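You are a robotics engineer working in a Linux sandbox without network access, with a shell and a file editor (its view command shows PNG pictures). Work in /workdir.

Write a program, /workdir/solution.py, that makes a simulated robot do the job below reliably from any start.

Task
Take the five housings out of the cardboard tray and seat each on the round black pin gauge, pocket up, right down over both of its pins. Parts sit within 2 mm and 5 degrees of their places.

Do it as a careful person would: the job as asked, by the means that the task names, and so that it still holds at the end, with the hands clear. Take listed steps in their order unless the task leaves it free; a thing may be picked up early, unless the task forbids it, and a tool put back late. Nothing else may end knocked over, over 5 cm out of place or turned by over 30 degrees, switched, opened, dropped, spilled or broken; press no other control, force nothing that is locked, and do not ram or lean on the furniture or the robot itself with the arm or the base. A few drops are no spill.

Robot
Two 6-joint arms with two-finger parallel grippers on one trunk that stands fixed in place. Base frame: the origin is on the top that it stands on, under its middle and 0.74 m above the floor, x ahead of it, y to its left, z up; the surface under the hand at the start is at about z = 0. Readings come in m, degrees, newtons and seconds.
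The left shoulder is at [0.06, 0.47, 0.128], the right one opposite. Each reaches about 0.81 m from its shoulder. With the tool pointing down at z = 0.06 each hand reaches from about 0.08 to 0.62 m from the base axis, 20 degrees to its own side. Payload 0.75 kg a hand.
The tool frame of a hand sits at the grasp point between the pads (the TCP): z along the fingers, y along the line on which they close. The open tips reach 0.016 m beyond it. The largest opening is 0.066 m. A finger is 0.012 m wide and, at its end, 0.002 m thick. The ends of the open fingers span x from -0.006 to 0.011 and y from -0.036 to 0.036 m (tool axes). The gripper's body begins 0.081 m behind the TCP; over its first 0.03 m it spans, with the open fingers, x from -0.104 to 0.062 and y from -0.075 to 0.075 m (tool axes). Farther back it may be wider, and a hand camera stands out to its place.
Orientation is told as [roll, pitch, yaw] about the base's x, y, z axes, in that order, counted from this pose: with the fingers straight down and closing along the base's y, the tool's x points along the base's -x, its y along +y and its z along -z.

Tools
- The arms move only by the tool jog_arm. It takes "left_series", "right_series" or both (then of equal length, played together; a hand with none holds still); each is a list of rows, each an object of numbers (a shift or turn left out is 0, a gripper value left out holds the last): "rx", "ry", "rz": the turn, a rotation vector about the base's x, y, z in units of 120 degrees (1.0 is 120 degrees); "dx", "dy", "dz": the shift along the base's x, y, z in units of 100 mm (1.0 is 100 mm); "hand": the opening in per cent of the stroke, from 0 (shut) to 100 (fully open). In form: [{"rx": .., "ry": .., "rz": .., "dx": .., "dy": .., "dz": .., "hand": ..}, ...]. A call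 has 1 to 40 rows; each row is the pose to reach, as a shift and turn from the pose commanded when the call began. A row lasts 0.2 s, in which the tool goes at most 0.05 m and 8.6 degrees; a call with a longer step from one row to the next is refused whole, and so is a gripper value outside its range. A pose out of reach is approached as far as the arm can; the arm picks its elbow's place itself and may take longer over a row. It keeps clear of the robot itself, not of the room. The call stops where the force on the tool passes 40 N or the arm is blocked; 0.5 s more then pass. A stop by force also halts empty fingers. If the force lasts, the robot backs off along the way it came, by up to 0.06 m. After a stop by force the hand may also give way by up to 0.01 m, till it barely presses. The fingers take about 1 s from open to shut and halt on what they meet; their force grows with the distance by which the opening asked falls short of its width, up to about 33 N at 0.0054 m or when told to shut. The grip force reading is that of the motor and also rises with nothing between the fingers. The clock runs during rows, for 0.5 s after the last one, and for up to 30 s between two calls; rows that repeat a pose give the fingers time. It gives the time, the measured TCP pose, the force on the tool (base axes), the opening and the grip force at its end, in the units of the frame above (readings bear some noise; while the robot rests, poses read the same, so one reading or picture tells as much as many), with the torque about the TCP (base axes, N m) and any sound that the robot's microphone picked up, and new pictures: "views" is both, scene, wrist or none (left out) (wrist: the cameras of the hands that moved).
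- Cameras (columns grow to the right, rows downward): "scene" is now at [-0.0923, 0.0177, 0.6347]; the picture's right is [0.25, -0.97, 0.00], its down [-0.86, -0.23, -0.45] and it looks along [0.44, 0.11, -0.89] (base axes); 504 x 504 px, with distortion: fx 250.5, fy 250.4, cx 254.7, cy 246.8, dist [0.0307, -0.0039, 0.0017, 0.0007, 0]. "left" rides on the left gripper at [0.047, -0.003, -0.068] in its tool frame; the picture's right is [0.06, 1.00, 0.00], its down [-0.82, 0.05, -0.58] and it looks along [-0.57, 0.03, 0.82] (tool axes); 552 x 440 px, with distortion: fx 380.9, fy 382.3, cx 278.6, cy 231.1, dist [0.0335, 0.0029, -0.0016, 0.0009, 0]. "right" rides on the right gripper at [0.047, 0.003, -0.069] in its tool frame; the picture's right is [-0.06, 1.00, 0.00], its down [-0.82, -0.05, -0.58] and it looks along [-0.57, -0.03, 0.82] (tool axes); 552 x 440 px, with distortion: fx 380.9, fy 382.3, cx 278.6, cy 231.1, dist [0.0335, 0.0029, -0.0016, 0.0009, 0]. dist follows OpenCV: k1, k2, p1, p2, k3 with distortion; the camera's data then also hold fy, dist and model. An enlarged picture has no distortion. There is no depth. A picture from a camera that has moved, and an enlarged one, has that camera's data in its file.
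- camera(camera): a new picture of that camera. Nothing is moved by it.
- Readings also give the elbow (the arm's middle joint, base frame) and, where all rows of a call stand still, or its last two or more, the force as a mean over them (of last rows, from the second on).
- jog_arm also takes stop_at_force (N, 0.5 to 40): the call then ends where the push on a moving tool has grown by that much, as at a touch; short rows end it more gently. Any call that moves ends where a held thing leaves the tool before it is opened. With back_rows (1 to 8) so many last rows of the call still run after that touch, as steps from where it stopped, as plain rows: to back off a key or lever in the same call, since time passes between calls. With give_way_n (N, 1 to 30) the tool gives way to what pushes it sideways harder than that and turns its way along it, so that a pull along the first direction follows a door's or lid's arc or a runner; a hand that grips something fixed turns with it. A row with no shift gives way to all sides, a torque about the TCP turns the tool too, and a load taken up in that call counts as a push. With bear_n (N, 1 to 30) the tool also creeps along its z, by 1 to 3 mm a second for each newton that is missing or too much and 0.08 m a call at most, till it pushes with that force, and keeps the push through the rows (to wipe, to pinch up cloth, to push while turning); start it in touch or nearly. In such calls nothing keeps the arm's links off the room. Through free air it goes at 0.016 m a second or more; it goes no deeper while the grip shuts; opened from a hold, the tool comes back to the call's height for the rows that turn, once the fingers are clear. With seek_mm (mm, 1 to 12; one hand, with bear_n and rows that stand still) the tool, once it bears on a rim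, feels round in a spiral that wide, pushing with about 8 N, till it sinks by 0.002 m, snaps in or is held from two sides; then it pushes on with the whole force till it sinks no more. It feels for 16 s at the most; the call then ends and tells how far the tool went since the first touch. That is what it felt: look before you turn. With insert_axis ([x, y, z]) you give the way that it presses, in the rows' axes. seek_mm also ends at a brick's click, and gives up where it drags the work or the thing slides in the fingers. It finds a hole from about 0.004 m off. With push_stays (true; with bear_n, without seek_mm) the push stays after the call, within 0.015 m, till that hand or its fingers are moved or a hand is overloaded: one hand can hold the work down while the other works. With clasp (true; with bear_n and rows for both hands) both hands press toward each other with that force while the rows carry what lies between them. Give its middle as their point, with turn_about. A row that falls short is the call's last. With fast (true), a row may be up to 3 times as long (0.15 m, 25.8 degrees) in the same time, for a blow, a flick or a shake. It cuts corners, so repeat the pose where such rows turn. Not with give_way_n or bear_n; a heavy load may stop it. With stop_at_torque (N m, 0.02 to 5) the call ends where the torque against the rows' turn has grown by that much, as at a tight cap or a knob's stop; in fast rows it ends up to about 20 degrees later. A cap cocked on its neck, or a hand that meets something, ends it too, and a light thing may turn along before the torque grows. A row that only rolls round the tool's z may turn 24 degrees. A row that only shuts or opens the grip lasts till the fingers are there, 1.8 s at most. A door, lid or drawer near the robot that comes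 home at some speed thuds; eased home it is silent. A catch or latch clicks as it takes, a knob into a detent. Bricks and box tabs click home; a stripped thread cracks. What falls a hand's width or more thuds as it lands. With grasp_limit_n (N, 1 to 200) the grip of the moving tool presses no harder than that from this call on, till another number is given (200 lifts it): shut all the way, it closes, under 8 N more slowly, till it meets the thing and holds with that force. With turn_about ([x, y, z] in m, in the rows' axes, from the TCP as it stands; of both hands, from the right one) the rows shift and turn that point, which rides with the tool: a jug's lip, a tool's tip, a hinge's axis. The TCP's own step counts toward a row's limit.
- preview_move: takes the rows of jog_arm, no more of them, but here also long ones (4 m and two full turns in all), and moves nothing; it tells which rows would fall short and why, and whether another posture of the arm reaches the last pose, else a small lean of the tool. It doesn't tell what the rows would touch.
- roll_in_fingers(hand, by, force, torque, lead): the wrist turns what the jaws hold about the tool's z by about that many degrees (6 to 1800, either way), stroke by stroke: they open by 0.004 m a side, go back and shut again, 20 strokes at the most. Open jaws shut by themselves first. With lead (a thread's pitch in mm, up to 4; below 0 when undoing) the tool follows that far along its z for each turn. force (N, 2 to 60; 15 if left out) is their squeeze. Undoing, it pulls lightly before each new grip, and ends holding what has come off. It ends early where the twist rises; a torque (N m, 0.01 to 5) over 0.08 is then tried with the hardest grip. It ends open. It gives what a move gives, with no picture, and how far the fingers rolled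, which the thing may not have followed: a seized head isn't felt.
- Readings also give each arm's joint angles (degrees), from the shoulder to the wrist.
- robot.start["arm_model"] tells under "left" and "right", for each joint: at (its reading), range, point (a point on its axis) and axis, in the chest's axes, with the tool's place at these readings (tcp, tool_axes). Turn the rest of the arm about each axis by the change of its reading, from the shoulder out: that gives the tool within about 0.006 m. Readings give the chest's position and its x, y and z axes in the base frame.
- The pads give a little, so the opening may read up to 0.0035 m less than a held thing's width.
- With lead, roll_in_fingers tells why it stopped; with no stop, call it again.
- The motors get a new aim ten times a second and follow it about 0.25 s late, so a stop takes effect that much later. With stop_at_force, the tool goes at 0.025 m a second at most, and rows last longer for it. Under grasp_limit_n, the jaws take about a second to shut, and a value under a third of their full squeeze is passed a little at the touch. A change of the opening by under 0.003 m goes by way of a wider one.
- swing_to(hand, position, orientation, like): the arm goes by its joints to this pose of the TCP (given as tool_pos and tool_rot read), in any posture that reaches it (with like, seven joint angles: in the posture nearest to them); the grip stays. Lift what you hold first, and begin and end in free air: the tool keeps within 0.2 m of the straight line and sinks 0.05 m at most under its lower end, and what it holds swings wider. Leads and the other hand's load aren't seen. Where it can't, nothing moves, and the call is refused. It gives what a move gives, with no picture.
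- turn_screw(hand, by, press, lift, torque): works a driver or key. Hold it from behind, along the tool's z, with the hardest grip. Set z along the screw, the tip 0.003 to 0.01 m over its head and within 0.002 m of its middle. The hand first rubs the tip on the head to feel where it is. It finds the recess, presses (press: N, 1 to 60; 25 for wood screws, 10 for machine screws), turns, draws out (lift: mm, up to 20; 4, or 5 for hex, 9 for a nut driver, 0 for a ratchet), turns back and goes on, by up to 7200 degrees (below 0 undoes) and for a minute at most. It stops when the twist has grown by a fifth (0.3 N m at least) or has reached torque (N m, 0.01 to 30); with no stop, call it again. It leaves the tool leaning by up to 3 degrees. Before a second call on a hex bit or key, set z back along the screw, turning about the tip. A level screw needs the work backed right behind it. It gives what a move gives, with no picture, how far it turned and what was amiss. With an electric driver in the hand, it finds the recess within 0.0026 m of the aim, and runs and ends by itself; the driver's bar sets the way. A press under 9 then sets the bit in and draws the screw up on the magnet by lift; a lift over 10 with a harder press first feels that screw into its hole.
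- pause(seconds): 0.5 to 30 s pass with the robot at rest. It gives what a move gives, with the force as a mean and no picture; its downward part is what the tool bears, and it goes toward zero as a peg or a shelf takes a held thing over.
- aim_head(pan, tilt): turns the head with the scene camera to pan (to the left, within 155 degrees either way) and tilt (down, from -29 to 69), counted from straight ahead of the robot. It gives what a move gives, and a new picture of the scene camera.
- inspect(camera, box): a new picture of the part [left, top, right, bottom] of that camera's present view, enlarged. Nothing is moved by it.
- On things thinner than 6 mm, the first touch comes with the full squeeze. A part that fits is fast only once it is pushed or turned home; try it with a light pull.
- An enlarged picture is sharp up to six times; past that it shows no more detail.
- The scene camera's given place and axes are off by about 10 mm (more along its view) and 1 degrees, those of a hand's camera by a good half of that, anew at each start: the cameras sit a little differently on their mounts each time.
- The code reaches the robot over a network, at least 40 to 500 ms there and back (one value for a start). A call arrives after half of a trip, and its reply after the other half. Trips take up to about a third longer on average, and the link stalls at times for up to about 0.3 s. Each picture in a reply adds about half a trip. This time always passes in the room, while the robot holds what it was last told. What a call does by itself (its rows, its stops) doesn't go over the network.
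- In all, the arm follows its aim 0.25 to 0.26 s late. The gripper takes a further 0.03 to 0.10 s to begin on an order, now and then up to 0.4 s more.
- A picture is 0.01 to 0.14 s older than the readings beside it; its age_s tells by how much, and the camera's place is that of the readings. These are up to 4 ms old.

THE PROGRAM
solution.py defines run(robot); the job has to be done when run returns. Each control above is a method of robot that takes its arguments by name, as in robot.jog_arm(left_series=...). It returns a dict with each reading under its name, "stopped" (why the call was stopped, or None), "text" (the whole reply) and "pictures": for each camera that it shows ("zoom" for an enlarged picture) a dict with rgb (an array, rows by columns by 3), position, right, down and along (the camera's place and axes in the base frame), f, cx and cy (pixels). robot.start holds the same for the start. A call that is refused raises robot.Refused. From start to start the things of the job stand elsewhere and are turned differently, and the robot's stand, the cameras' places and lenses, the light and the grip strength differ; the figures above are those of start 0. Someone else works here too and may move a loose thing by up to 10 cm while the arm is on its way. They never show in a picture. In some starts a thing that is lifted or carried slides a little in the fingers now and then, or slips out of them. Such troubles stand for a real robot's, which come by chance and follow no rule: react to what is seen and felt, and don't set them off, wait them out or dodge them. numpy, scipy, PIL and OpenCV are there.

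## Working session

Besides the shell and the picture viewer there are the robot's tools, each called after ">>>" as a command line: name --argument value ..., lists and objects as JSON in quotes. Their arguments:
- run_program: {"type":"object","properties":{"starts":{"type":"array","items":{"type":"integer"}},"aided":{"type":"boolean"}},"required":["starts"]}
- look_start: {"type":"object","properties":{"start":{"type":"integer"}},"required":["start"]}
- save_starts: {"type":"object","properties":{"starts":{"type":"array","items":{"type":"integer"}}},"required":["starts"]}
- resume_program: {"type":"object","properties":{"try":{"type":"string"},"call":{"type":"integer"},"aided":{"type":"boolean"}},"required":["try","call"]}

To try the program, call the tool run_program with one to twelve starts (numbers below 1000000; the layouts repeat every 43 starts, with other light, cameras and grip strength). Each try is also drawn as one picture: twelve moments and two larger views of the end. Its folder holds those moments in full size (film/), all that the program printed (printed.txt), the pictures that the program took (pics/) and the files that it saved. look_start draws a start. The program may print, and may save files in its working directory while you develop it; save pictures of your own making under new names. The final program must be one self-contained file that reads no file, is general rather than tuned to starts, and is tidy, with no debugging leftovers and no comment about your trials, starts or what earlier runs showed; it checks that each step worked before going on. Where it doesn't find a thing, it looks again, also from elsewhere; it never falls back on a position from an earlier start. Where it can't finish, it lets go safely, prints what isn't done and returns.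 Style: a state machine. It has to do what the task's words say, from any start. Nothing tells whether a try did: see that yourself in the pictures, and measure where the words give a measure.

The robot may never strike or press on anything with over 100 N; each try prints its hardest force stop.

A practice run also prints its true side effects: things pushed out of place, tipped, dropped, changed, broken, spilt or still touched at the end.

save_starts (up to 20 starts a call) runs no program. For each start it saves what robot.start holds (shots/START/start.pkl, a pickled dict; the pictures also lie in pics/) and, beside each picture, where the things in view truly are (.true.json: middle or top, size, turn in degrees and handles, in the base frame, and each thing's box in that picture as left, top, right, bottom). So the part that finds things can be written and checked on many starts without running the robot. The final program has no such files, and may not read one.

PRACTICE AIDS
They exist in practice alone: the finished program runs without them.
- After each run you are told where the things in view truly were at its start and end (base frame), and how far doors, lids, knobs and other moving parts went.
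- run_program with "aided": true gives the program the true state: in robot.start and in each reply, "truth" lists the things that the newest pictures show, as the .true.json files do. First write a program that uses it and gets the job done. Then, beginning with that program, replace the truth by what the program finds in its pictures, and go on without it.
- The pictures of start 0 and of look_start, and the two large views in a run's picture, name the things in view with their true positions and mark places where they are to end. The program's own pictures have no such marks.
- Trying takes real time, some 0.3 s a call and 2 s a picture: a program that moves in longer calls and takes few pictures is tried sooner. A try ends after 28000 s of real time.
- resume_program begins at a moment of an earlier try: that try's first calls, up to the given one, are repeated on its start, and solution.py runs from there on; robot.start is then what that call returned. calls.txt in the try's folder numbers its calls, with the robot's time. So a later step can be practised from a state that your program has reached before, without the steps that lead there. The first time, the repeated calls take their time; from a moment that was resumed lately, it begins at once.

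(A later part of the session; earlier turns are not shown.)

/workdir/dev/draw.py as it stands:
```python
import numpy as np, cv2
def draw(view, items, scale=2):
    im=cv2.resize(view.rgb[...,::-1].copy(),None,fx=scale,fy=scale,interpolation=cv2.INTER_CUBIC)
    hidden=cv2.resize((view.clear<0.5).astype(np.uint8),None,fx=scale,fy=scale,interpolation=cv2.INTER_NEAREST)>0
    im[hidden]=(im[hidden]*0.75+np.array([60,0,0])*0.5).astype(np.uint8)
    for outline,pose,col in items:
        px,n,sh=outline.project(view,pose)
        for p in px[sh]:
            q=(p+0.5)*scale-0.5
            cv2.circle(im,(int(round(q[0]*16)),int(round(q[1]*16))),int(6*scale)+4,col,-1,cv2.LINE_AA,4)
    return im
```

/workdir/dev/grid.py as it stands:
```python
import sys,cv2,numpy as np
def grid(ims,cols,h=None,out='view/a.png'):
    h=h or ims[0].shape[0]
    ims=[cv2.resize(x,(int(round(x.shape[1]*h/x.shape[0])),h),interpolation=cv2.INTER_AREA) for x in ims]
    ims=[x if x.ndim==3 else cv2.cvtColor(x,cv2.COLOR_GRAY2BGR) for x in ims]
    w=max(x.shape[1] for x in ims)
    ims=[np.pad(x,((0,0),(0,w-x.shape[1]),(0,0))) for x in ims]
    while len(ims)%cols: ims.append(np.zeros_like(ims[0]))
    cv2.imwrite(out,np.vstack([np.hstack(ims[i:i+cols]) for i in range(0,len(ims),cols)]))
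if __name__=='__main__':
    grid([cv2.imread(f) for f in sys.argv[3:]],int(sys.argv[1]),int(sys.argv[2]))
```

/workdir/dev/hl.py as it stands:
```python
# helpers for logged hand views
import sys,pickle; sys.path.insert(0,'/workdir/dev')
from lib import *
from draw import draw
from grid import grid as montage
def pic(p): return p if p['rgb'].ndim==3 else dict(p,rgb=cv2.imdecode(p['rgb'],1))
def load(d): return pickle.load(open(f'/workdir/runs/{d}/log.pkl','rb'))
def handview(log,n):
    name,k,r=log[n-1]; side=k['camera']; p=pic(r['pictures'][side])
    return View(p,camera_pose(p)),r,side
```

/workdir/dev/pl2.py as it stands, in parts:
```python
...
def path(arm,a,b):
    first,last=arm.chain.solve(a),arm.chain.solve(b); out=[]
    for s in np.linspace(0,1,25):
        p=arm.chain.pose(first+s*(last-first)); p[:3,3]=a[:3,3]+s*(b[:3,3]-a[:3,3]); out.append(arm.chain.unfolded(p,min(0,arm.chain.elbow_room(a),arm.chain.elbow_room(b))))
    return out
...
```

```bash
cd /workdir && python3 -c "import solution; print('ok')" && grep -n "def lower" -A20 src/f_job.py && grep -n "def recover" -A20 src/f_job.py && grep -n "measure_loaded_gauge\|def measure_gauge\|def find_gauge" solution.py
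```

```text
ok
363:    def lower(self):
364-        """Go down over the pins; lift and line up anew if the housing is held back."""
365-        move = self.move
366-        arm = move.arm
367-        for height in (0.009, 0.004, -0.002):
368-            arm.nudge(raised(move.goal, height) @ inverse(self.held), learn=False)
369-            self.sight_gauge(self.sight_held(), arm)
370-            gap = misfit(arm.pose @ self.held, move.goal)[1]
371-            if gap < (0.001 if height > 0 else 0.003):
372-                return self.release
373-            if gap - height > 0.006:
374-                break
375-        if move.tries > 3:
376-            raise Trouble("the housing does not go down over the pins")
377-        arm.glide(raised(arm.pose, 0.028 - gap), 0.005)
378-        return self.line_up
379-
380-    def release(self):
381-        arm = self.move.arm
382-        arm.relax()
383-        self.let_go()
399:    def recover(self):
400-        """Get the hands free and clear, and go back to looking."""
401-        move = self.move
402-        if move and any(pose is move.housing for pose in self.bench.loose):
403-            self.bench.failed_grasps.append((move.grasp, move.housing))
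404-        if self.held is not None:
405-            self.left_at = (move.arm.pose @ self.held)[:3, 3]
406-            if move.grasp.holds_at(move.arm.opening) and self.patience > -3:
407-                return self.put_aside
408-            self.let_go()
409-        for arm in self.arms:
410-            arm.regain()
411-        if self.patience <= 0:
412-            return self.finish
413-        return self.survey if self.seater else self.prepare
414-
415-    def put_aside(self):
416-        """Take the held housing to a free spot, so that it can be gripped afresh."""
417-        move, bench = self.move, self.bench
418-        arm = move.arm
419-        arm.regain()
555:def find_gauge(view, pose, shift, turn):
577:def measure_gauge(view, pose, stations, slack):
```

>>> run_program --starts '[52,84,49,55,45,48,50,81,46,47,54,79]' --aided false

```text
start 52: the program ran to its end; ended at 974 s after 439 calls; force stops 0; side effects: none; picture: runs/016_start52/film.png
truly, at the start (base frame, m): deburred housing middle [0.164, 0.301, 0.012], turned -164.0 degrees; deburred housing middle [0.259, 0.28, 0.012], turned -114.0 degrees; deburred housing middle [0.189, 0.135, 0.012], turned 69.0 degrees; deburred housing middle [0.275, 0.055, 0.012], turned -98.0 degrees; deburred housing middle [0.167, -0.022, 0.012], turned 21.0 degrees; gauging leaflet middle [0.465, -0.121, 0.133], turned -90.0 degrees; tagged cardboard tray middle [0.224, 0.12, 0.026], turned -1.0 degrees
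truly, at the end (base frame, m): deburred housing middle [0.149, -0.178, 0.027], turned -109.0 degrees; deburred housing middle [0.081, -0.199, 0.027], turned -36.0 degrees; deburred housing middle [0.19, -0.235, 0.027], turned 180.0 degrees; deburred housing middle [0.081, -0.27, 0.027], turned 36.0 degrees; deburred housing middle [0.149, -0.292, 0.027], turned 108.0 degrees; gauging leaflet middle [0.465, -0.121, 0.133], turned -90.0 degrees; tagged cardboard tray middle [0.225, 0.119, 0.026], turned -1.0 degrees
take: the housing is no longer where it was
take: the fingers do not get down around the housing
All housings are seated.

start 84: the program ran to its end; ended at 907 s after 476 calls; force stops 0; side effects: none; picture: runs/016_start84/film.png
truly, at the start (base frame, m): deburred housing middle [0.24, 0.274, 0.012], turned -25.0 degrees; deburred housing middle [0.304, 0.17, 0.012], turned -19.0 degrees; deburred housing middle [0.195, 0.105, 0.012], turned -163.0 degrees; deburred housing middle [0.382, 0.054, 0.009], turned 44.0 degrees; deburred housing middle [0.206, -0.046, 0.012], turned -131.0 degrees; gauging leaflet middle [0.549, -0.106, 0.133], turned -90.0 degrees; tagged cardboard tray middle [0.25, 0.125, 0.026], turned -5.0 degrees
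truly, at the end (base frame, m): deburred housing middle [0.249, -0.178, 0.027], turned -108.0 degrees; deburred housing middle [0.29, -0.235, 0.027], turned 180.0 degrees; deburred housing middle [0.182, -0.2, 0.027], turned -36.0 degrees; deburred housing middle [0.249, -0.292, 0.027], turned 108.0 degrees; deburred housing middle [0.182, -0.27, 0.027], turned 36.0 degrees; tagged cardboard tray middle [0.25, 0.124, 0.026], turned -5.0 degrees; gauging leaflet middle [0.549, -0.106, 0.133], turned -90.0 degrees
carry: the right arm stopped: stopped in row 9 (right hand): the held thing left the tool; the commanded pose is now the measured one
All housings are seated.

start 49: the program ran to its end; ended at 906 s after 442 calls; force stops 0; side effects: none; picture: runs/016_start49/film.png
truly, at the start (base frame, m): deburred housing middle [0.366, 0.373, 0.012], turned 163.0 degrees; deburred housing middle [0.388, 0.235, 0.012], turned -22.0 degrees; deburred housing middle [0.159, 0.128, 0.009], turned -78.0 degrees; deburred housing middle [0.411, 0.135, 0.012], turned -28.0 degrees; deburred housing middle [0.338, 0.005, 0.012], turned 162.0 degrees; tagged cardboard tray middle [0.356, 0.192, 0.026], turned -2.0 degrees; gauging leaflet middle [0.62, -0.154, 0.133], turned -102.0 degrees
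truly, at the end (base frame, m): deburred housing middle [0.349, -0.178, 0.027], turned -108.0 degrees; deburred housing middle [0.39, -0.235, 0.027], turned -180.0 degrees; deburred housing middle [0.282, -0.2, 0.027], turned -36.0 degrees; deburred housing middle [0.349, -0.292, 0.027], turned 108.0 degrees; deburred housing middle [0.282, -0.27, 0.027], turned 36.0 degrees; tagged cardboard tray middle [0.356, 0.192, 0.026], turned -2.0 degrees; gauging leaflet middle [0.62, -0.154, 0.133], turned -102.0 degrees
All housings are seated.

start 55: the program ran to its end; ended at 1018 s after 447 calls; force stops 0; side effects: none; picture: runs/016_start55/film.png
truly, at the start (base frame, m): deburred housing middle [0.291, 0.319, 0.012], turned -70.0 degrees; deburred housing middle [0.392, 0.242, 0.012], turned -49.0 degrees; deburred housing middle [0.144, 0.163, 0.009], turned 33.0 degrees; deburred housing middle [0.374, 0.1, 0.012], turned 10.0 degrees; deburred housing middle [0.314, -0.004, 0.012], turned 10.0 degrees; tagged cardboard tray middle [0.34, 0.145, 0.026], turned 0.0 degrees; gauging leaflet middle [0.586, -0.209, 0.133], turned -94.0 degrees
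truly, at the end (base frame, m): deburred housing middle [0.349, -0.178, 0.027], turned -108.0 degrees; deburred housing middle [0.39, -0.235, 0.027], turned 180.0 degrees; deburred housing middle [0.282, -0.2, 0.027], turned -36.0 degrees; deburred housing middle [0.349, -0.292, 0.027], turned 108.0 degrees; deburred housing middle [0.281, -0.27, 0.027], turned 36.0 degrees; tagged cardboard tray middle [0.34, 0.145, 0.026], turned 0.0 degrees; gauging leaflet middle [0.586, -0.209, 0.133], turned -94.0 degrees
carry: the right arm stopped: stopped in row 12 (right hand): the held thing left the tool; the commanded pose is now the measured one
All housings are seated.

start 45: the program ran to its end; ended at 827 s after 442 calls; force stops 0; side effects: none; picture: runs/016_start45/film.png
truly, at the start (base frame, m): deburred housing middle [0.232, 0.361, 0.012], turned -157.0 degrees; deburred housing middle [0.335, 0.29, 0.012], turned 175.0 degrees; deburred housing middle [0.226, 0.268, 0.012], turned -94.0 degrees; deburred housing middle [0.319, 0.152, 0.012], turned -115.0 degrees; deburred housing middle [0.194, 0.158, 0.012], turned 103.0 degrees; tagged cardboard tray middle [0.276, 0.244, 0.026], turned -11.0 degrees
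truly, at the end (base frame, m): deburred housing middle [0.299, -0.078, 0.027], turned -108.0 degrees; deburred housing middle [0.34, -0.135, 0.027], turned -180.0 degrees; deburred housing middle [0.232, -0.1, 0.027], turned -36.0 degrees; deburred housing middle [0.231, -0.17, 0.027], turned 36.0 degrees; deburred housing middle [0.298, -0.192, 0.027], turned 108.0 degrees; tagged cardboard tray middle [0.276, 0.244, 0.026], turned -11.0 degrees; sensor board middle [0.228, -0.778, 0.006], turned 50.0 degrees
All housings are seated.

start 48: the program ran to its end; ended at 861 s after 433 calls; force stops 0; side effects: none; picture: runs/016_start48/film.png
truly, at the start (base frame, m): deburred housing middle [0.116, 0.278, 0.012], turned 105.0 degrees; deburred housing middle [0.274, 0.207, 0.012], turned -68.0 degrees; deburred housing middle [0.214, 0.075, 0.012], turned -79.0 degrees; deburred housing middle [0.286, 0.068, 0.012], turned 100.0 degrees; deburred housing middle [0.194, -0.031, 0.012], turned 75.0 degrees; gauging leaflet middle [0.538, -0.09, 0.133], turned -84.0 degrees; tagged cardboard tray middle [0.215, 0.128, 0.026], turned 12.0 degrees
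truly, at the end (base frame, m): deburred housing middle [0.249, -0.178, 0.027], turned -108.0 degrees; deburred housing middle [0.29, -0.235, 0.027], turned -179.0 degrees; deburred housing middle [0.182, -0.199, 0.027], turned -36.0 degrees; deburred housing middle [0.249, -0.292, 0.027], turned 108.0 degrees; deburred housing middle [0.182, -0.27, 0.027], turned 36.0 degrees; tagged cardboard tray middle [0.215, 0.127, 0.026], turned 12.0 degrees; gauging leaflet middle [0.538, -0.09, 0.133], turned -84.0 degrees
All housings are seated.

start 50: the program ran to its end; ended at 893 s after 453 calls; force stops 0; side effects: none; picture: runs/016_start50/film.png
truly, at the start (base frame, m): deburred housing middle [0.229, 0.352, 0.012], turned 6.0 degrees; deburred housing middle [0.35, 0.225, 0.012], turned 71.0 degrees; deburred housing middle [0.249, 0.175, 0.012], turned 71.0 degrees; deburred housing middle [0.312, 0.084, 0.012], turned 131.0 degrees; deburred housing middle [0.287, -0.008, 0.012], turned 88.0 degrees; gauging leaflet middle [0.54, -0.079, 0.133], turned -84.0 degrees; tagged cardboard tray middle [0.285, 0.16, 0.026], turned 1.0 degrees
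truly, at the end (base frame, m): deburred housing middle [0.249, -0.178, 0.027], turned -108.0 degrees; deburred housing middle [0.29, -0.235, 0.027], turned 180.0 degrees; deburred housing middle [0.182, -0.2, 0.027], turned -36.0 degrees; deburred housing middle [0.249, -0.292, 0.027], turned 108.0 degrees; deburred housing middle [0.182, -0.27, 0.027], turned 36.0 degrees; tagged cardboard tray middle [0.285, 0.159, 0.026], turned 1.0 degrees
All housings are seated.

start 81: the program ran to its end; ended at 894 s after 439 calls; force stops 0; side effects: none; picture: runs/016_start81/film.png
truly, at the start (base frame, m): deburred housing middle [0.15, 0.279, 0.012], turned -39.0 degrees; deburred housing middle [0.247, 0.164, 0.012], turned -94.0 degrees; deburred housing middle [0.187, 0.057, 0.012], turned 102.0 degrees; deburred housing middle [0.285, 0.061, 0.012], turned 142.0 degrees; deburred housing middle [0.206, -0.041, 0.012], turned -70.0 degrees; gauging leaflet middle [0.529, -0.168, 0.133], turned -92.0 degrees; tagged cardboard tray middle [0.243, 0.13, 0.026], turned 12.0 degrees
truly, at the end (base frame, m): deburred housing middle [0.249, -0.178, 0.027], turned -108.0 degrees; deburred housing middle [0.29, -0.235, 0.027], turned 180.0 degrees; deburred housing middle [0.249, -0.292, 0.027], turned 108.0 degrees; deburred housing middle [0.182, -0.2, 0.027], turned -36.0 degrees; deburred housing middle [0.182, -0.27, 0.027], turned 36.0 degrees; gauging leaflet middle [0.529, -0.168, 0.133], turned -92.0 degrees; tagged cardboard tray middle [0.244, 0.129, 0.026], turned 12.0 degrees
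All housings are seated.

start 46: the program ran to its end; ended at 929 s after 467 calls; force stops 0; side effects: none; picture: runs/016_start46/film.png
truly, at the start (base frame, m): deburred housing middle [0.165, 0.239, 0.012], turned 105.0 degrees; deburred housing middle [0.251, 0.188, 0.012], turned -114.0 degrees; deburred housing middle [0.185, 0.134, 0.012], turned 71.0 degrees; deburred housing middle [0.27, 0.061, 0.012], turned 87.0 degrees; deburred housing middle [0.243, -0.062, 0.012], turned -8.0 degrees; tagged cardboard tray middle [0.221, 0.12, 0.026], turned 1.0 degrees; gauging leaflet middle [0.637, 0.012, 0.133], turned -96.0 degrees
truly, at the end (base frame, m): deburred housing middle [0.349, -0.178, 0.027], turned -108.0 degrees; deburred housing middle [0.39, -0.235, 0.027], turned 180.0 degrees; deburred housing middle [0.281, -0.2, 0.027], turned -36.0 degrees; deburred housing middle [0.349, -0.292, 0.027], turned 108.0 degrees; deburred housing middle [0.282, -0.27, 0.027], turned 36.0 degrees; tagged cardboard tray middle [0.221, 0.119, 0.026], turned 1.0 degrees
All housings are seated.

start 47: the program ran to its end; ended at 985 s after 532 calls; force stops 0; side effects: none; picture: runs/016_start47/film.png
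truly, at the start (base frame, m): deburred housing middle [0.251, 0.286, 0.012], turned -97.0 degrees; deburred housing middle [0.366, 0.239, 0.012], turned -122.0 degrees; deburred housing middle [0.272, 0.197, 0.012], turned -160.0 degrees; deburred housing middle [0.351, 0.127, 0.012], turned -155.0 degrees; deburred housing middle [0.343, 0.005, 0.012], turned -134.0 degrees; tagged cardboard tray middle [0.312, 0.177, 0.026], turned 8.0 degrees; gauging leaflet middle [0.578, 0.027, 0.133], turned -91.0 degrees
truly, at the end (base frame, m): deburred housing middle [0.299, -0.128, 0.027], turned -108.0 degrees; deburred housing middle [0.34, -0.185, 0.027], turned -179.0 degrees; deburred housing middle [0.231, -0.15, 0.027], turned -36.0 degrees; deburred housing middle [0.299, -0.242, 0.027], turned 108.0 degrees; deburred housing middle [0.232, -0.22, 0.027], turned 36.0 degrees; tagged cardboard tray middle [0.312, 0.177, 0.026], turned 8.0 degrees
take: the housing is no longer where it was
take: the fingers do not get down around the housing
All housings are seated.

start 54: the program ran to its end; ended at 813 s after 437 calls; force stops 0; side effects: none; picture: runs/016_start54/film.png
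truly, at the start (base frame, m): deburred housing middle [0.264, 0.333, 0.012], turned -19.0 degrees; deburred housing middle [0.319, 0.254, 0.012], turned -114.0 degrees; deburred housing middle [0.221, 0.153, 0.012], turned 59.0 degrees; deburred housing middle [0.329, 0.036, 0.012], turned -180.0 degrees; deburred housing middle [0.228, 0.011, 0.012], turned -49.0 degrees; gauging leaflet middle [0.553, -0.046, 0.133], turned -77.0 degrees; tagged cardboard tray middle [0.288, 0.186, 0.026], turned 1.0 degrees
truly, at the end (base frame, m): deburred housing middle [0.34, -0.185, 0.027], turned 180.0 degrees; deburred housing middle [0.298, -0.128, 0.027], turned -108.0 degrees; deburred housing middle [0.232, -0.15, 0.027], turned -36.0 degrees; deburred housing middle [0.299, -0.242, 0.027], turned 108.0 degrees; deburred housing middle [0.232, -0.22, 0.027], turned 36.0 degrees; tagged cardboard tray middle [0.288, 0.186, 0.026], turned 1.0 degrees
All housings are seated.

start 79: the program ran to its end; ended at 928 s after 480 calls; force stops 0; side effects: none; picture: runs/016_start79/film.png
truly, at the start (base frame, m): deburred housing middle [0.242, 0.301, 0.012], turned -148.0 degrees; deburred housing middle [0.326, 0.171, 0.012], turned -168.0 degrees; deburred housing middle [0.184, 0.083, 0.012], turned -147.0 degrees; deburred housing middle [0.31, -0.013, 0.012], turned -46.0 degrees; deburred housing middle [0.179, -0.039, 0.012], turned 30.0 degrees; gauging leaflet middle [0.538, -0.083, 0.133], turned -90.0 degrees; tagged cardboard tray middle [0.262, 0.117, 0.026], turned -10.0 degrees
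truly, at the end (base frame, m): deburred housing middle [0.249, -0.178, 0.027], turned -108.0 degrees; deburred housing middle [0.29, -0.235, 0.027], turned 180.0 degrees; deburred housing middle [0.181, -0.199, 0.027], turned -36.0 degrees; deburred housing middle [0.249, -0.292, 0.027], turned 108.0 degrees; deburred housing middle [0.181, -0.27, 0.027], turned 36.0 degrees; tagged cardboard tray middle [0.262, 0.116, 0.026], turned -10.0 degrees; gauging leaflet middle [0.538, -0.083, 0.133], turned -90.0 degrees
take: the housing is no longer where it was
All housings are seated.
```

View /workdir/runs/016_start52/film.png

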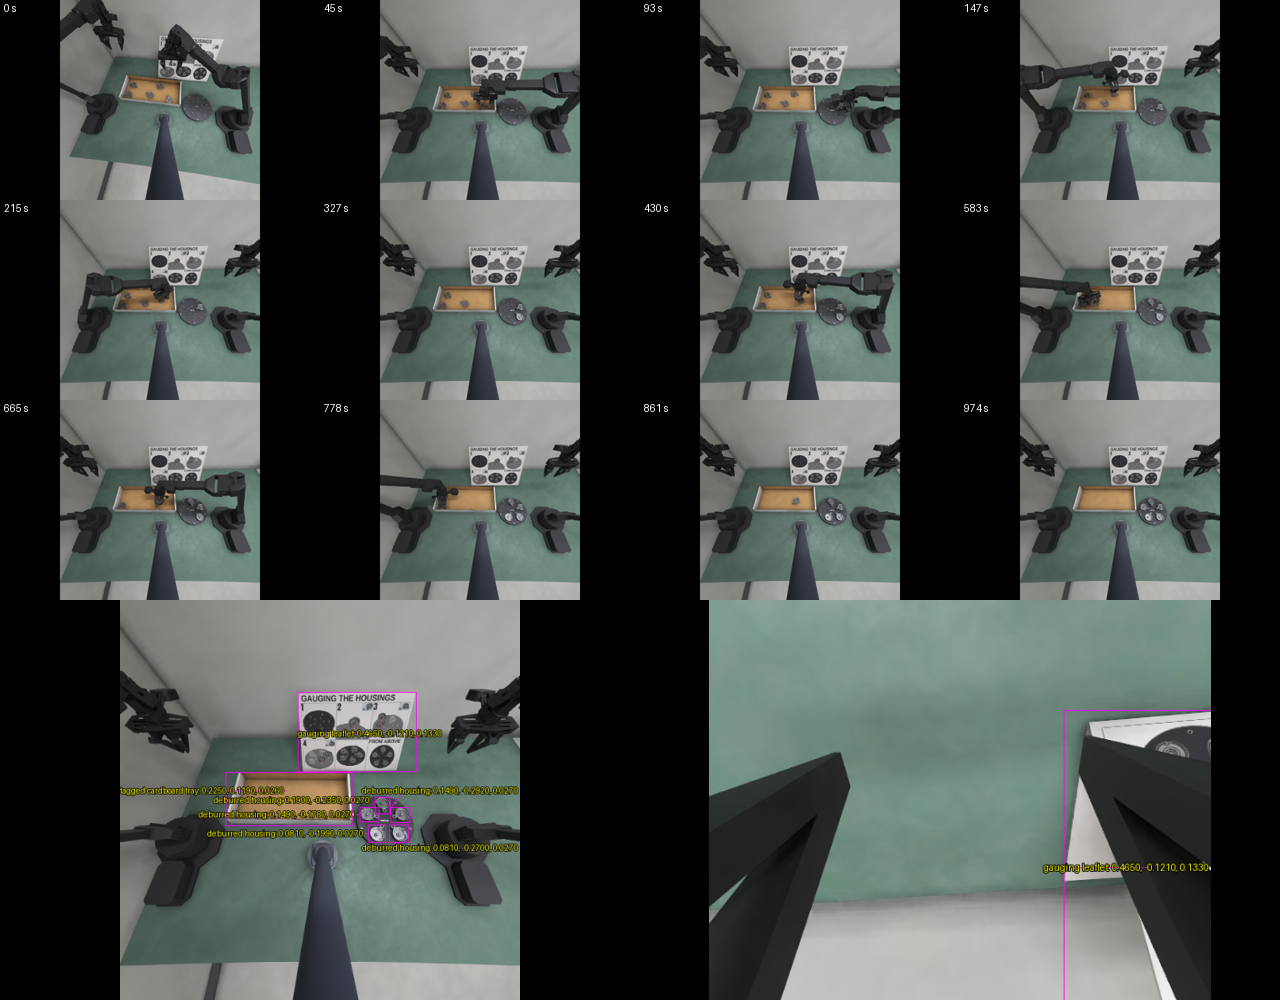

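```bash
cd /workdir; for s in 52 47 79; do echo "== $s"; grep -n -B9 -A6 "TROUBLE" runs/016_start$s/diag.txt | cut -c1-200; done
```

```text
== 52
150-[235]    loose (264.9,284.6,3.0 y-114.2 t0.0) (174.8,300.9,3.0 y-163.8 t0.0) placed [4, 3, 0]
151-[235] choose t=510
152-[235]    move left (264.9,284.6,3.0 y-114.2 t0.0) diam 15 0 merit 8.6 -> (220.0,0.0,3.0 y60.0 t0.0) None
153-[235] approach t=510
154-[238]     found ['(264.3,283.2,3.3 y-113.7 t3.0) q0.79']
155-[238]     housing q0.79 off [-0.6,-1.5,0.3,-2.0,-2.3,0.4] grip-goal [7.1,10.0,99.8,1.9,2.3,-0.4] F [3.0,-2.1,-2.3]
156-[238] take t=523
157-[243]     housing q0.88 off [1.3,0.5,-0.3,0.9,3.0,-0.4] grip-goal [-4.9,0.3,60.3,-0.7,-3.0,0.4] F [1.9,-2.4,-2.9]
158-[247]     weak/wide q-0.29 [3.1,-3.5,-0.0,-0.0,0.0,0.0]
159:[247] TROUBLE take Trouble('the housing is no longer where it was') | truth 
160-[247] recover t=541
161-[247] survey t=541
162-[251]     station q0.81 [0.3,0.7,0.2,0.4,-0.7,0.0]
163-[251]     station q0.79 [0.2,-0.2,-1.0,0.0,0.3,-0.0]
164-[251]     station q0.82 [0.8,-0.1,-1.2,0.2,0.0,-0.4]
165-[252]    loose (193.5,215.9,3.0 y-114.2 t0.0) (174.8,300.9,3.0 y-163.7 t0.0) placed [4, 3, 0]
--
221-[336] choose t=739
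222-[336]    move left (174.9,300.8,3.0 y-163.8 t0.0) pinch 182 15 merit 4.8 -> (220.0,40.0,3.0 y-165.0 t0.0) None
223-[336] approach t=739
224-[339]     found ['(172.3,301.0,3.9 y-164.1 t2.9) q0.87']
225-[339]     housing q0.87 off [-2.5,0.3,0.9,2.1,1.9,-0.3] grip-goal [4.2,-12.0,101.5,-2.6,-2.3,0.1] F [0.7,-2.9,-0.4]
226-[339] take t=749
227-[344]     housing q0.91 off [-1.2,1.3,-0.5,-0.2,0.3,0.0] grip-goal [5.6,-16.1,58.3,0.3,-0.2,-0.0] F [-0.2,-0.6,-1.1]
228-[348]     housing q0.90 off [-1.0,1.3,0.2,-0.8,-0.1,0.4] grip-goal [2.6,-6.6,21.3,1.0,0.1,-0.2] F [2.2,-2.1,-3.3]
229-[352]     housing q0.89 off [0.3,0.2,0.1,0.0,-0.5,-0.1] grip-goal [0.9,-2.0,3.0,-0.2,0.6,0.1] F [-2.8,4.0,9.2]
230:[354] TROUBLE take Trouble('the fingers do not get down around the housing') | truth 
231-[354] recover t=780
232-[354] survey t=780
233-[358]     station q0.81 [0.3,0.7,0.2,0.4,-0.7,0.0]
234-[358]     station q0.79 [0.2,-0.2,-1.0,0.0,0.3,-0.0]
235-[358]     station q0.82 [0.7,-0.1,-1.2,0.2,0.0,-0.4]
236-[358]     station q0.80 [0.4,-0.0,-1.0,0.2,0.3,0.1]
== 47
76-[138]     station q0.85 [0.8,0.1,-1.3,0.2,-0.0,-0.4]
77-[141]    loose (263.0,199.0,3.0 y-160.4 t0.0) (236.6,292.7,3.0 y-97.3 t0.0) (354.1,243.1,3.0 y-122.9 t0.0) (118.6,60.5,0.0 y29.9 t0.0) placed [3]
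78-[141] choose t=258
79-[141]    move right (118.6,60.5,0.0 y29.9 t0.0) diam 0 0 merit 10.5 -> (279.5,-247.7,17.5 y107.3 t0.0) 4
80-[141] approach t=258
81-[144]     found ['(115.5,60.3,-0.4 y29.9 t1.9) q0.90']
82-[144]     housing q0.90 off [-3.0,-0.2,-0.4,-1.9,-0.2,-0.0] grip-goal [-8.3,-9.9,96.9,1.5,0.3,0.0] F [-1.8,-7.9,-2.5]
83-[144] take t=271
84-[149]     weak/wide q-0.28 [-1.5,-6.6,0.0,0.0,0.0,0.0]
85:[149] TROUBLE take Trouble('the housing is no longer where it was') | truth 
86-[149] recover t=279
87-[149] survey t=279
88-[153]     station q0.85 [0.7,0.1,-1.1,0.1,0.0,-0.5]
89-[156]    loose (263.0,199.0,3.0 y-160.4 t0.0) (236.6,292.7,3.0 y-97.3 t0.0) (354.2,243.1,3.0 y-122.9 t0.0) (99.7,130.7,0.0 y28.0 t0.0) placed [3]
90-[156] choose t=289
91-[156]    move left (99.7,130.7,0.0 y28.0 t0.0) diam -45 0 merit 11.3 -> (130.0,-20.0,0.0 y0.0 t0.0) None
--
255-[424] choose t=782
256-[424]    move left (236.6,292.7,3.0 y-97.3 t0.0) diam 135 0 merit 11.1 -> (120.0,60.0,0.0 y30.0 t0.0) None
257-[424] approach t=782
258-[427]     found ['(231.6,291.2,0.6 y-97.8 t2.7) q0.90']
259-[427]     housing q0.90 off [-5.0,-1.6,-2.4,-0.3,2.7,-0.5] grip-goal [-9.2,-6.8,103.9,0.0,-2.9,0.5] F [4.3,-3.4,0.0]
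260-[427] take t=792
261-[432]     housing q0.91 off [-1.0,0.4,-0.4,0.4,-0.1,-0.0] grip-goal [1.8,-0.3,60.2,-0.4,0.4,-0.2] F [2.8,-3.2,-1.4]
262-[436]     housing q0.91 off [-0.8,0.4,0.3,-0.7,-1.6,0.1] grip-goal [0.8,-1.3,21.8,0.8,1.6,0.1] F [1.0,-1.2,-2.9]
263-[440]     housing q0.88 off [0.3,0.5,0.3,0.1,-0.2,-0.0] grip-goal [-0.1,-0.9,0.4,0.4,0.3,0.2] F [0.5,0.2,-2.1]
264:[442] TROUBLE take Trouble('the fingers do not get down around the housing') | truth 
265-[442] recover t=817
266-[442] survey t=817
267-[446]     station q0.85 [0.9,0.1,-1.3,0.2,-0.1,-0.4]
268-[446]     station q0.87 [0.8,0.1,-0.6,0.1,-0.3,-0.1]
269-[446]     station q0.86 [0.4,-0.2,-1.0,0.1,0.2,0.2]
270-[446]     station q0.86 [0.6,0.0,-1.1,-0.1,0.2,0.5]
== 79
129-[218]    loose (229.8,-0.2,3.0 y75.0 t0.0) (249.6,296.9,3.0 y-148.8 t0.0) (332.6,164.2,3.0 y-168.0 t0.0) placed [3, 4]
130-[218] choose t=405
131-[218]    move right (229.8,-0.2,3.0 y75.0 t0.0) diam 0 0 merit 11.9 -> (172.0,-199.3,17.5 y-36.5 t0.0) 2
132-[218] approach t=405
133-[221]     found ['(228.3,1.1,4.6 y75.1 t0.5) q0.86']
134-[221]     housing q0.86 off [-1.5,1.3,1.6,-0.0,0.5,0.1] grip-goal [-3.5,-13.1,95.5,-0.4,-0.5,-0.1] F [-3.4,-8.7,-3.4]
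135-[221] take t=417
136-[226]     housing q0.88 off [-0.9,0.6,0.3,-0.4,-0.6,-0.1] grip-goal [1.5,-0.1,56.6,0.0,0.7,-0.1] F [2.8,7.4,2.3]
137-[230]     weak/wide q-0.28 [2.4,-4.6,-0.0,-0.0,-0.0,0.0]
138:[230] TROUBLE take Trouble('the housing is no longer where it was') | truth 
139-[230] recover t=432
140-[230] survey t=432
141-[234]     station q0.85 [0.5,-0.4,-1.5,-0.1,0.0,-0.1]
142-[234]     station q0.87 [0.8,0.1,-0.7,0.1,-0.4,-0.3]
143-[236]    loose (265.3,86.5,3.0 y75.0 t0.0) (249.6,296.9,3.0 y-148.8 t0.0) (332.6,164.3,3.0 y-168.0 t0.0) placed [3, 4]
144-[236] choose t=442
```

```bash
cd /workdir/dev && python3 - <<'EOF'
from hl import *
np.set_printoptions(precision=2,suppress=True,linewidth=200)
for run,rng in (('016_start47',range(436,444)),('016_start52',range(348,356))):
    st,log=load(run)
    for n in rng:
        name,k,r=log[n-1]
        s='left'
        print(run,n,name,len(k.get('left_series',[])),r.get(s+'_tool_pos'),r.get(s+'_joint angles'),r.get(s+'_contact_force'), {a:round(b*100,2) for a,b in k['left_series'][-2].items()} if 'left_series' in k else '')
EOF
cd /workdir; python3 dev/grid.py 3 440 runs/016_start47/ov/0436.jpg runs/016_start47/ov/0440.jpg runs/016_start52/ov/0352.jpg; sed -n 236,262p runs/016_start52/diag.txt | cut -c1-200
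```

```text
016_start47 436 camera 0 None None None 
016_start47 437 jog_arm 8 [0.2549, 0.3021, 0.0237] [40.4, -2.4, 0.0, 136.0, 0.6, 48.4, 78.8] [5.3, -5.3, -0.7] {'dx': -4.24, 'dy': 2.78, 'dz': -27.96, 'rx': 0.15, 'ry': -0.69, 'rz': 0.04}
016_start47 438 jog_arm 6 [0.2549, 0.3025, 0.0241] [40.4, -2.5, 0.0, 136.0, 0.4, 48.5, 79.0] [4.2, -3.1, -3.9] {'dx': -0.28, 'dy': 0.68, 'dz': 0.4, 'rx': 0.51, 'ry': 0.3, 'rz': 0.02}
016_start47 439 jog_arm 6 [0.2543, 0.3031, 0.024] [40.5, -2.4, 0.0, 136.0, 0.2, 48.7, 79.4] [0.5, 0.2, -2.1] {'dx': -1.9, 'dy': 1.99, 'dz': -5.09, 'rx': 0.8, 'ry': 0.78, 'rz': -0.09}
016_start47 440 camera 0 None None None 
016_start47 441 jog_arm 6 [0.254, 0.3035, 0.0228] [40.6, -2.2, 0.0, 136.0, 0.1, 48.7, 79.5] [0.7, -0.5, -3.1] {'dx': -1.01, 'dy': 1.79, 'dz': -4.98, 'rx': 0.81, 'ry': 0.52, 'rz': 0.0}
016_start47 442 jog_arm 6 [0.2557, 0.3028, 0.0269] [40.6, -3.1, 0.0, 136.0, -0.1, 48.8, 79.6] [-0.2, 0.8, -0.3] {'dx': 1.58, 'dy': -0.91, 'dz': 4.95, 'rx': -0.49, 'ry': -0.79, 'rz': -0.09}
016_start47 443 jog_arm 14 [0.2546, 0.3041, 0.128] [40.6, -15.1, 0.0, 125.7, -0.2, 70.6, 79.6] [-2.2, 0.7, -1.9] {'dx': -0.07, 'dy': -0.38, 'dz': 108.59, 'rx': -1.03, 'ry': -1.05, 'rz': -0.03}
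016_start52 348 camera 0 None None None 
016_start52 349 jog_arm 8 [0.1917, 0.2966, 0.0253] [54.4, -1.5, 0.0, 136.0, -2.0, 59.4, -16.7] [2.0, -5.3, 10.9] {'dx': -4.07, 'dy': 10.54, 'dz': -25.81, 'rx': 0.05, 'ry': 0.36, 'rz': 0.6}
016_start52 350 jog_arm 6 [0.1919, 0.2965, 0.0252] [54.3, -1.3, 0.0, 135.9, -1.9, 59.6, -16.7] [-2.1, 2.5, 8.0] {'dx': -1.33, 'dy': 1.4, 'dz': -4.72, 'rx': 1.04, 'ry': 0.79, 'rz': 0.08}
016_start52 351 jog_arm 6 [0.1919, 0.2965, 0.0251] [54.3, -1.2, 0.0, 135.7, -1.9, 59.8, -16.7] [-2.8, 4.0, 9.2] {'dx': -1.07, 'dy': 1.67, 'dz': -4.6, 'rx': 0.9, 'ry': 0.71, 'rz': 0.14}
016_start52 352 camera 0 None None None 
016_start52 353 jog_arm 6 [0.1921, 0.2966, 0.0252] [54.4, -1.6, 0.0, 136.1, -2.1, 59.2, -16.5] [0.8, -4.6, 13.7] {'dx': -1.04, 'dy': 2.89, 'dz': -1.38, 'rx': -0.33, 'ry': -0.49, 'rz': -0.01}
016_start52 354 jog_arm 6 [0.192, 0.2966, 0.0252] [54.4, -1.2, 0.0, 135.8, -2.1, 59.7, -16.4] [0.3, -1.6, 9.1] {'dx': -2.28, 'dy': 2.74, 'dz': -4.26, 'rx': 1.45, 'ry': 0.96, 'rz': 0.08}
016_start52 355 jog_arm 14 [0.1917, 0.2957, 0.1243] [54.3, -13.5, 0.0, 126.1, -1.4, 80.9, -18.0] [-0.4, 3.5, 0.2] {'dx': 1.22, 'dy': -3.12, 'dz': 106.38, 'rx': -1.58, 'ry': -0.49, 'rz': -0.56}
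[358]     station q0.80 [0.4,-0.0,-1.0,0.2,0.3,0.1]
[359]    loose (175.3,300.9,3.0 y-163.7 t0.0) placed [4, 3, 0, 2]
[359] choose t=788
[359]    move left (175.3,300.9,3.0 y-163.7 t0.0) pinch 45 15 merit 4.7 -> (220.0,40.0,3.0 y135.0 t0.0) None
[359] approach t=788
[362]     found ['(177.0,299.2,2.3 y-163.7 t1.7) q0.91']
[362]     housing q0.91 off [1.7,-1.7,-0.7,1.6,-0.6,-0.0] grip-goal [12.9,-3.2,98.9,-1.6,0.7,0.3] F [-0.2,-1.3,-1.8]
[362] take t=800
[367]     housing q0.92 off [-0.4,2.1,-0.8,0.0,-0.7,0.0] grip-goal [14.1,-9.2,57.4,0.1,0.7,-0.1] F [-1.0,0.4,-1.5]
[371]     housing q0.92 off [0.6,1.3,0.0,-0.8,0.1,0.2] grip-goal [4.3,-4.2,21.2,0.8,-0.2,-0.3] F [0.6,1.2,-0.7]
[373]     housing q0.93 off [0.5,0.2,1.2,-1.9,-0.2,-0.3] grip-goal [-0.1,-0.4,-2.6,2.1,0.1,0.2] F [0.6,-1.5,-1.6]
[377]     held q0.92 CHANGE [-0.9,-0.8,-0.2,-0.5,0.0,2.1] vs plan [-0.6,-0.7,-0.2,-0.5,0.0,2.2] w 0.0039 z 3.0
[377] carry t=828
[379]     held q0.89 CHANGE [0.0,-0.2,0.5,1.2,0.1,0.1] vs plan [-0.5,-0.9,0.3,0.7,0.1,2.3] w 0.0039 z 75.5
[381]     held q0.90  vs plan [-0.6,-0.8,0.6,1.1,0.5,2.2] w 0.0039 z 72.2
[381] set_down t=839
[386] survey t=850
[390]     station q0.81 [0.3,0.7,0.2,0.4,-0.7,0.0]
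[390]     station q0.79 [0.2,-0.2,-1.0,0.1,0.3,0.0]
[390]     station q0.82 [0.8,-0.2,-1.3,0.2,-0.0,-0.4]
[390]     station q0.80 [0.4,-0.0,-1.0,0.1,0.3,0.1]
[391]    loose (215.9,40.3,3.0 y134.6 t0.0) placed [4, 3, 0, 2]
[391] choose t=861
[391]    move right (215.9,40.3,3.0 y134.6 t0.0) diam -20 0 merit 10.4 -> (154.7,-169.7,17.5 y-107.9 t0.0) 1
[391] approach t=861
[394]     found ['(219.1,39.6,2.3 y134.9 t1.1) q0.85']
[394]     housing q0.85 off [3.2,-0.7,-0.7,-0.8,0.7,0.3] grip-goal [1.4,-12.6,98.8,0.8,-0.8,-0.5] F [0.8,0.7,2.3]
```

View /workdir/view/a.png

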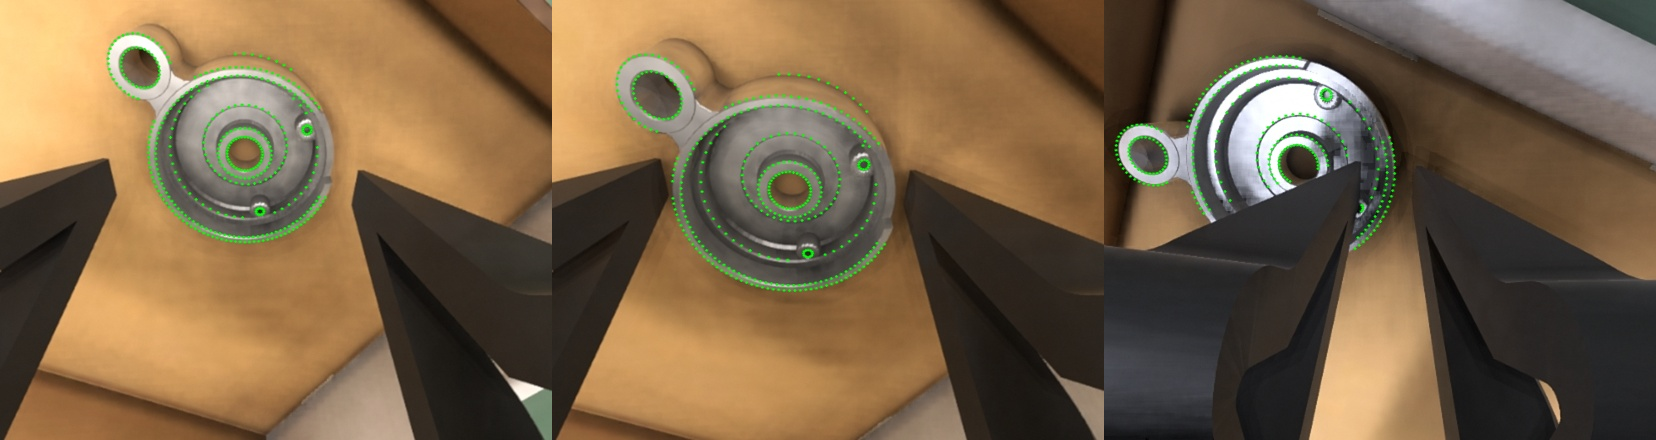

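```bash
cd /workdir/dev && python3 - <<'EOF'
from hl import *
import glob,os
np.set_printoptions(precision=2,suppress=True,linewidth=200)
st,log=load('016_start47'); print(st['arm_model']['left']['range']); print(st['arm_model']['right']['range'])
for d in sorted(glob.glob('/workdir/runs/016_*')):
    st,log=load(os.path.basename(d))
    for s in('left','right'):
        q=np.array([r[s+'_joint angles'] for n,k,r in log if s+'_joint angles' in r])[:,[0,1,3,4,5,6]]
        print(os.path.basename(d),s,q.min(0),q.max(0),(q[:,2]>135.6).sum())
EOF
```

```text
[[-175.0, 175.0], [-104.0, 70.0], [0.0, 0.0], [2.0, 178.0], [-175.0, 175.0], [-105.0, 126.0], [-175.0, 175.0]]
[[-175.0, 175.0], [-104.0, 70.0], [0.0, 0.0], [2.0, 178.0], [-175.0, 175.0], [-105.0, 126.0], [-175.0, 175.0]]
016_start45 left [  6.6 -26.3  36.5  -4.5  44.7 -58.5] [ 83.7  50.1 145.2   5.6 109.6 108.3] 20
016_start45 right [   0.   -24.4   81.3    0.    50.3 -127.2] [ 84.2  27.6 120.3   4.   87.2 161.1] 0
016_start46 left [  5.4 -25.1  61.7  -6.2  48.9 -84. ] [ 75.5  39.  126.1   4.7  99.9 128. ] 0
016_start46 right [   6.7  -23.5   41.5   -3.9   40.5 -145.7] [ 77.8  46.5 143.7   2.  105.4 155.6] 14
016_start47 left [   3.2  -21.5   44.5   -0.8   47.3 -134.9] [ 80.   47.2 136.    4.3  97.2  93. ] 5
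016_start47 right [   0.   -20.3   46.6    0.    48.6 -132.1] [ 81.8  42.1 129.5   4.5  93.3 158.1] 0
016_start48 left [  5.8 -21.7  54.   -3.8  52.3 -36.8] [ 69.7  41.6 135.6   2.8 104.6 143. ] 0
016_start48 right [   6.6  -23.2   31.9   -2.4   46.6 -134.3] [ 72.8  44.5 140.6   1.1 109.5 157.1] 18
016_start49 left [  6.5 -22.5  54.6  -5.6  47.  -16.8] [ 83.   41.6 123.3   1.8  88.1 152.4] 0
016_start49 right [   3.6  -22.2   23.5   -0.1   51.5 -144.6] [ 78.1  43.8 128.7   3.4 113.6 154.3] 0
016_start50 left [  6.6 -23.   61.   -2.1  46.  -59.6] [ 67.2  38.4 143.8   2.1  88.1 135.9] 13
016_start50 right [   5.9  -22.8   39.2   -6.4   42.3 -132.2] [ 68.3  46.2 140.1   0.  106.3 158.4] 17
016_start52 left [  4.8 -23.6  59.7  -2.7  44.7 -89.7] [ 75.7  38.7 137.5  10.   93.9  96.6] 9
016_start52 right [   6.8  -30.4   30.8   -0.8   47.7 -158.6] [ 87.1  43.4 147.2   1.2 110.  122.3] 35
016_start54 left [  6.7 -21.4  21.2  -2.1  45.2 -28. ] [ 84.   56.  140.8   2.5 104.4 114.6] 9
016_start54 right [   1.7  -20.4   24.1   -0.1   50.  -150.8] [ 81.5  43.5 128.7   4.8 113.4 143.7] 0
016_start55 left [   6.5  -22.9   64.6   -2.7   48.1 -143.7] [ 80.5  36.4 128.8   1.3  88.6 110.8] 0
016_start55 right [   3.   -23.7   34.9   -1.2   50.1 -143.2] [ 78.   40.  129.4   4.5 108.3 155.7] 0
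016_start79 left [   4.3  -22.7   67.1   -4.1   47.9 -136.1] [ 72.9  35.  133.6   1.6  88.8 128.5] 0
016_start79 right [   6.3  -22.7   53.1   -0.4   43.3 -122.6] [ 71.3  40.5 141.5   4.9 103.8 157.6] 18
016_start81 left [  3.4 -22.1  50.8  -2.1  52.  -82.4] [ 70.9  44.6 134.6   2.8 109.7 158.8] 0
016_start81 right [   6.8  -23.7   14.9   -1.3   41.3 -133.7] [ 71.2  47.9 142.3   1.1 117.7 157.5] 21
016_start84 left [   3.2  -22.2   52.5   -2.7   45.8 -127.6] [ 70.8  40.5 136.7   2.6  88.9 148.4] 6
016_start84 right [   6.7  -23.7   57.1   -2.5   39.8 -133.5] [ 71.4  38.3 142.1   5.3  98.6 161.9] 24
```

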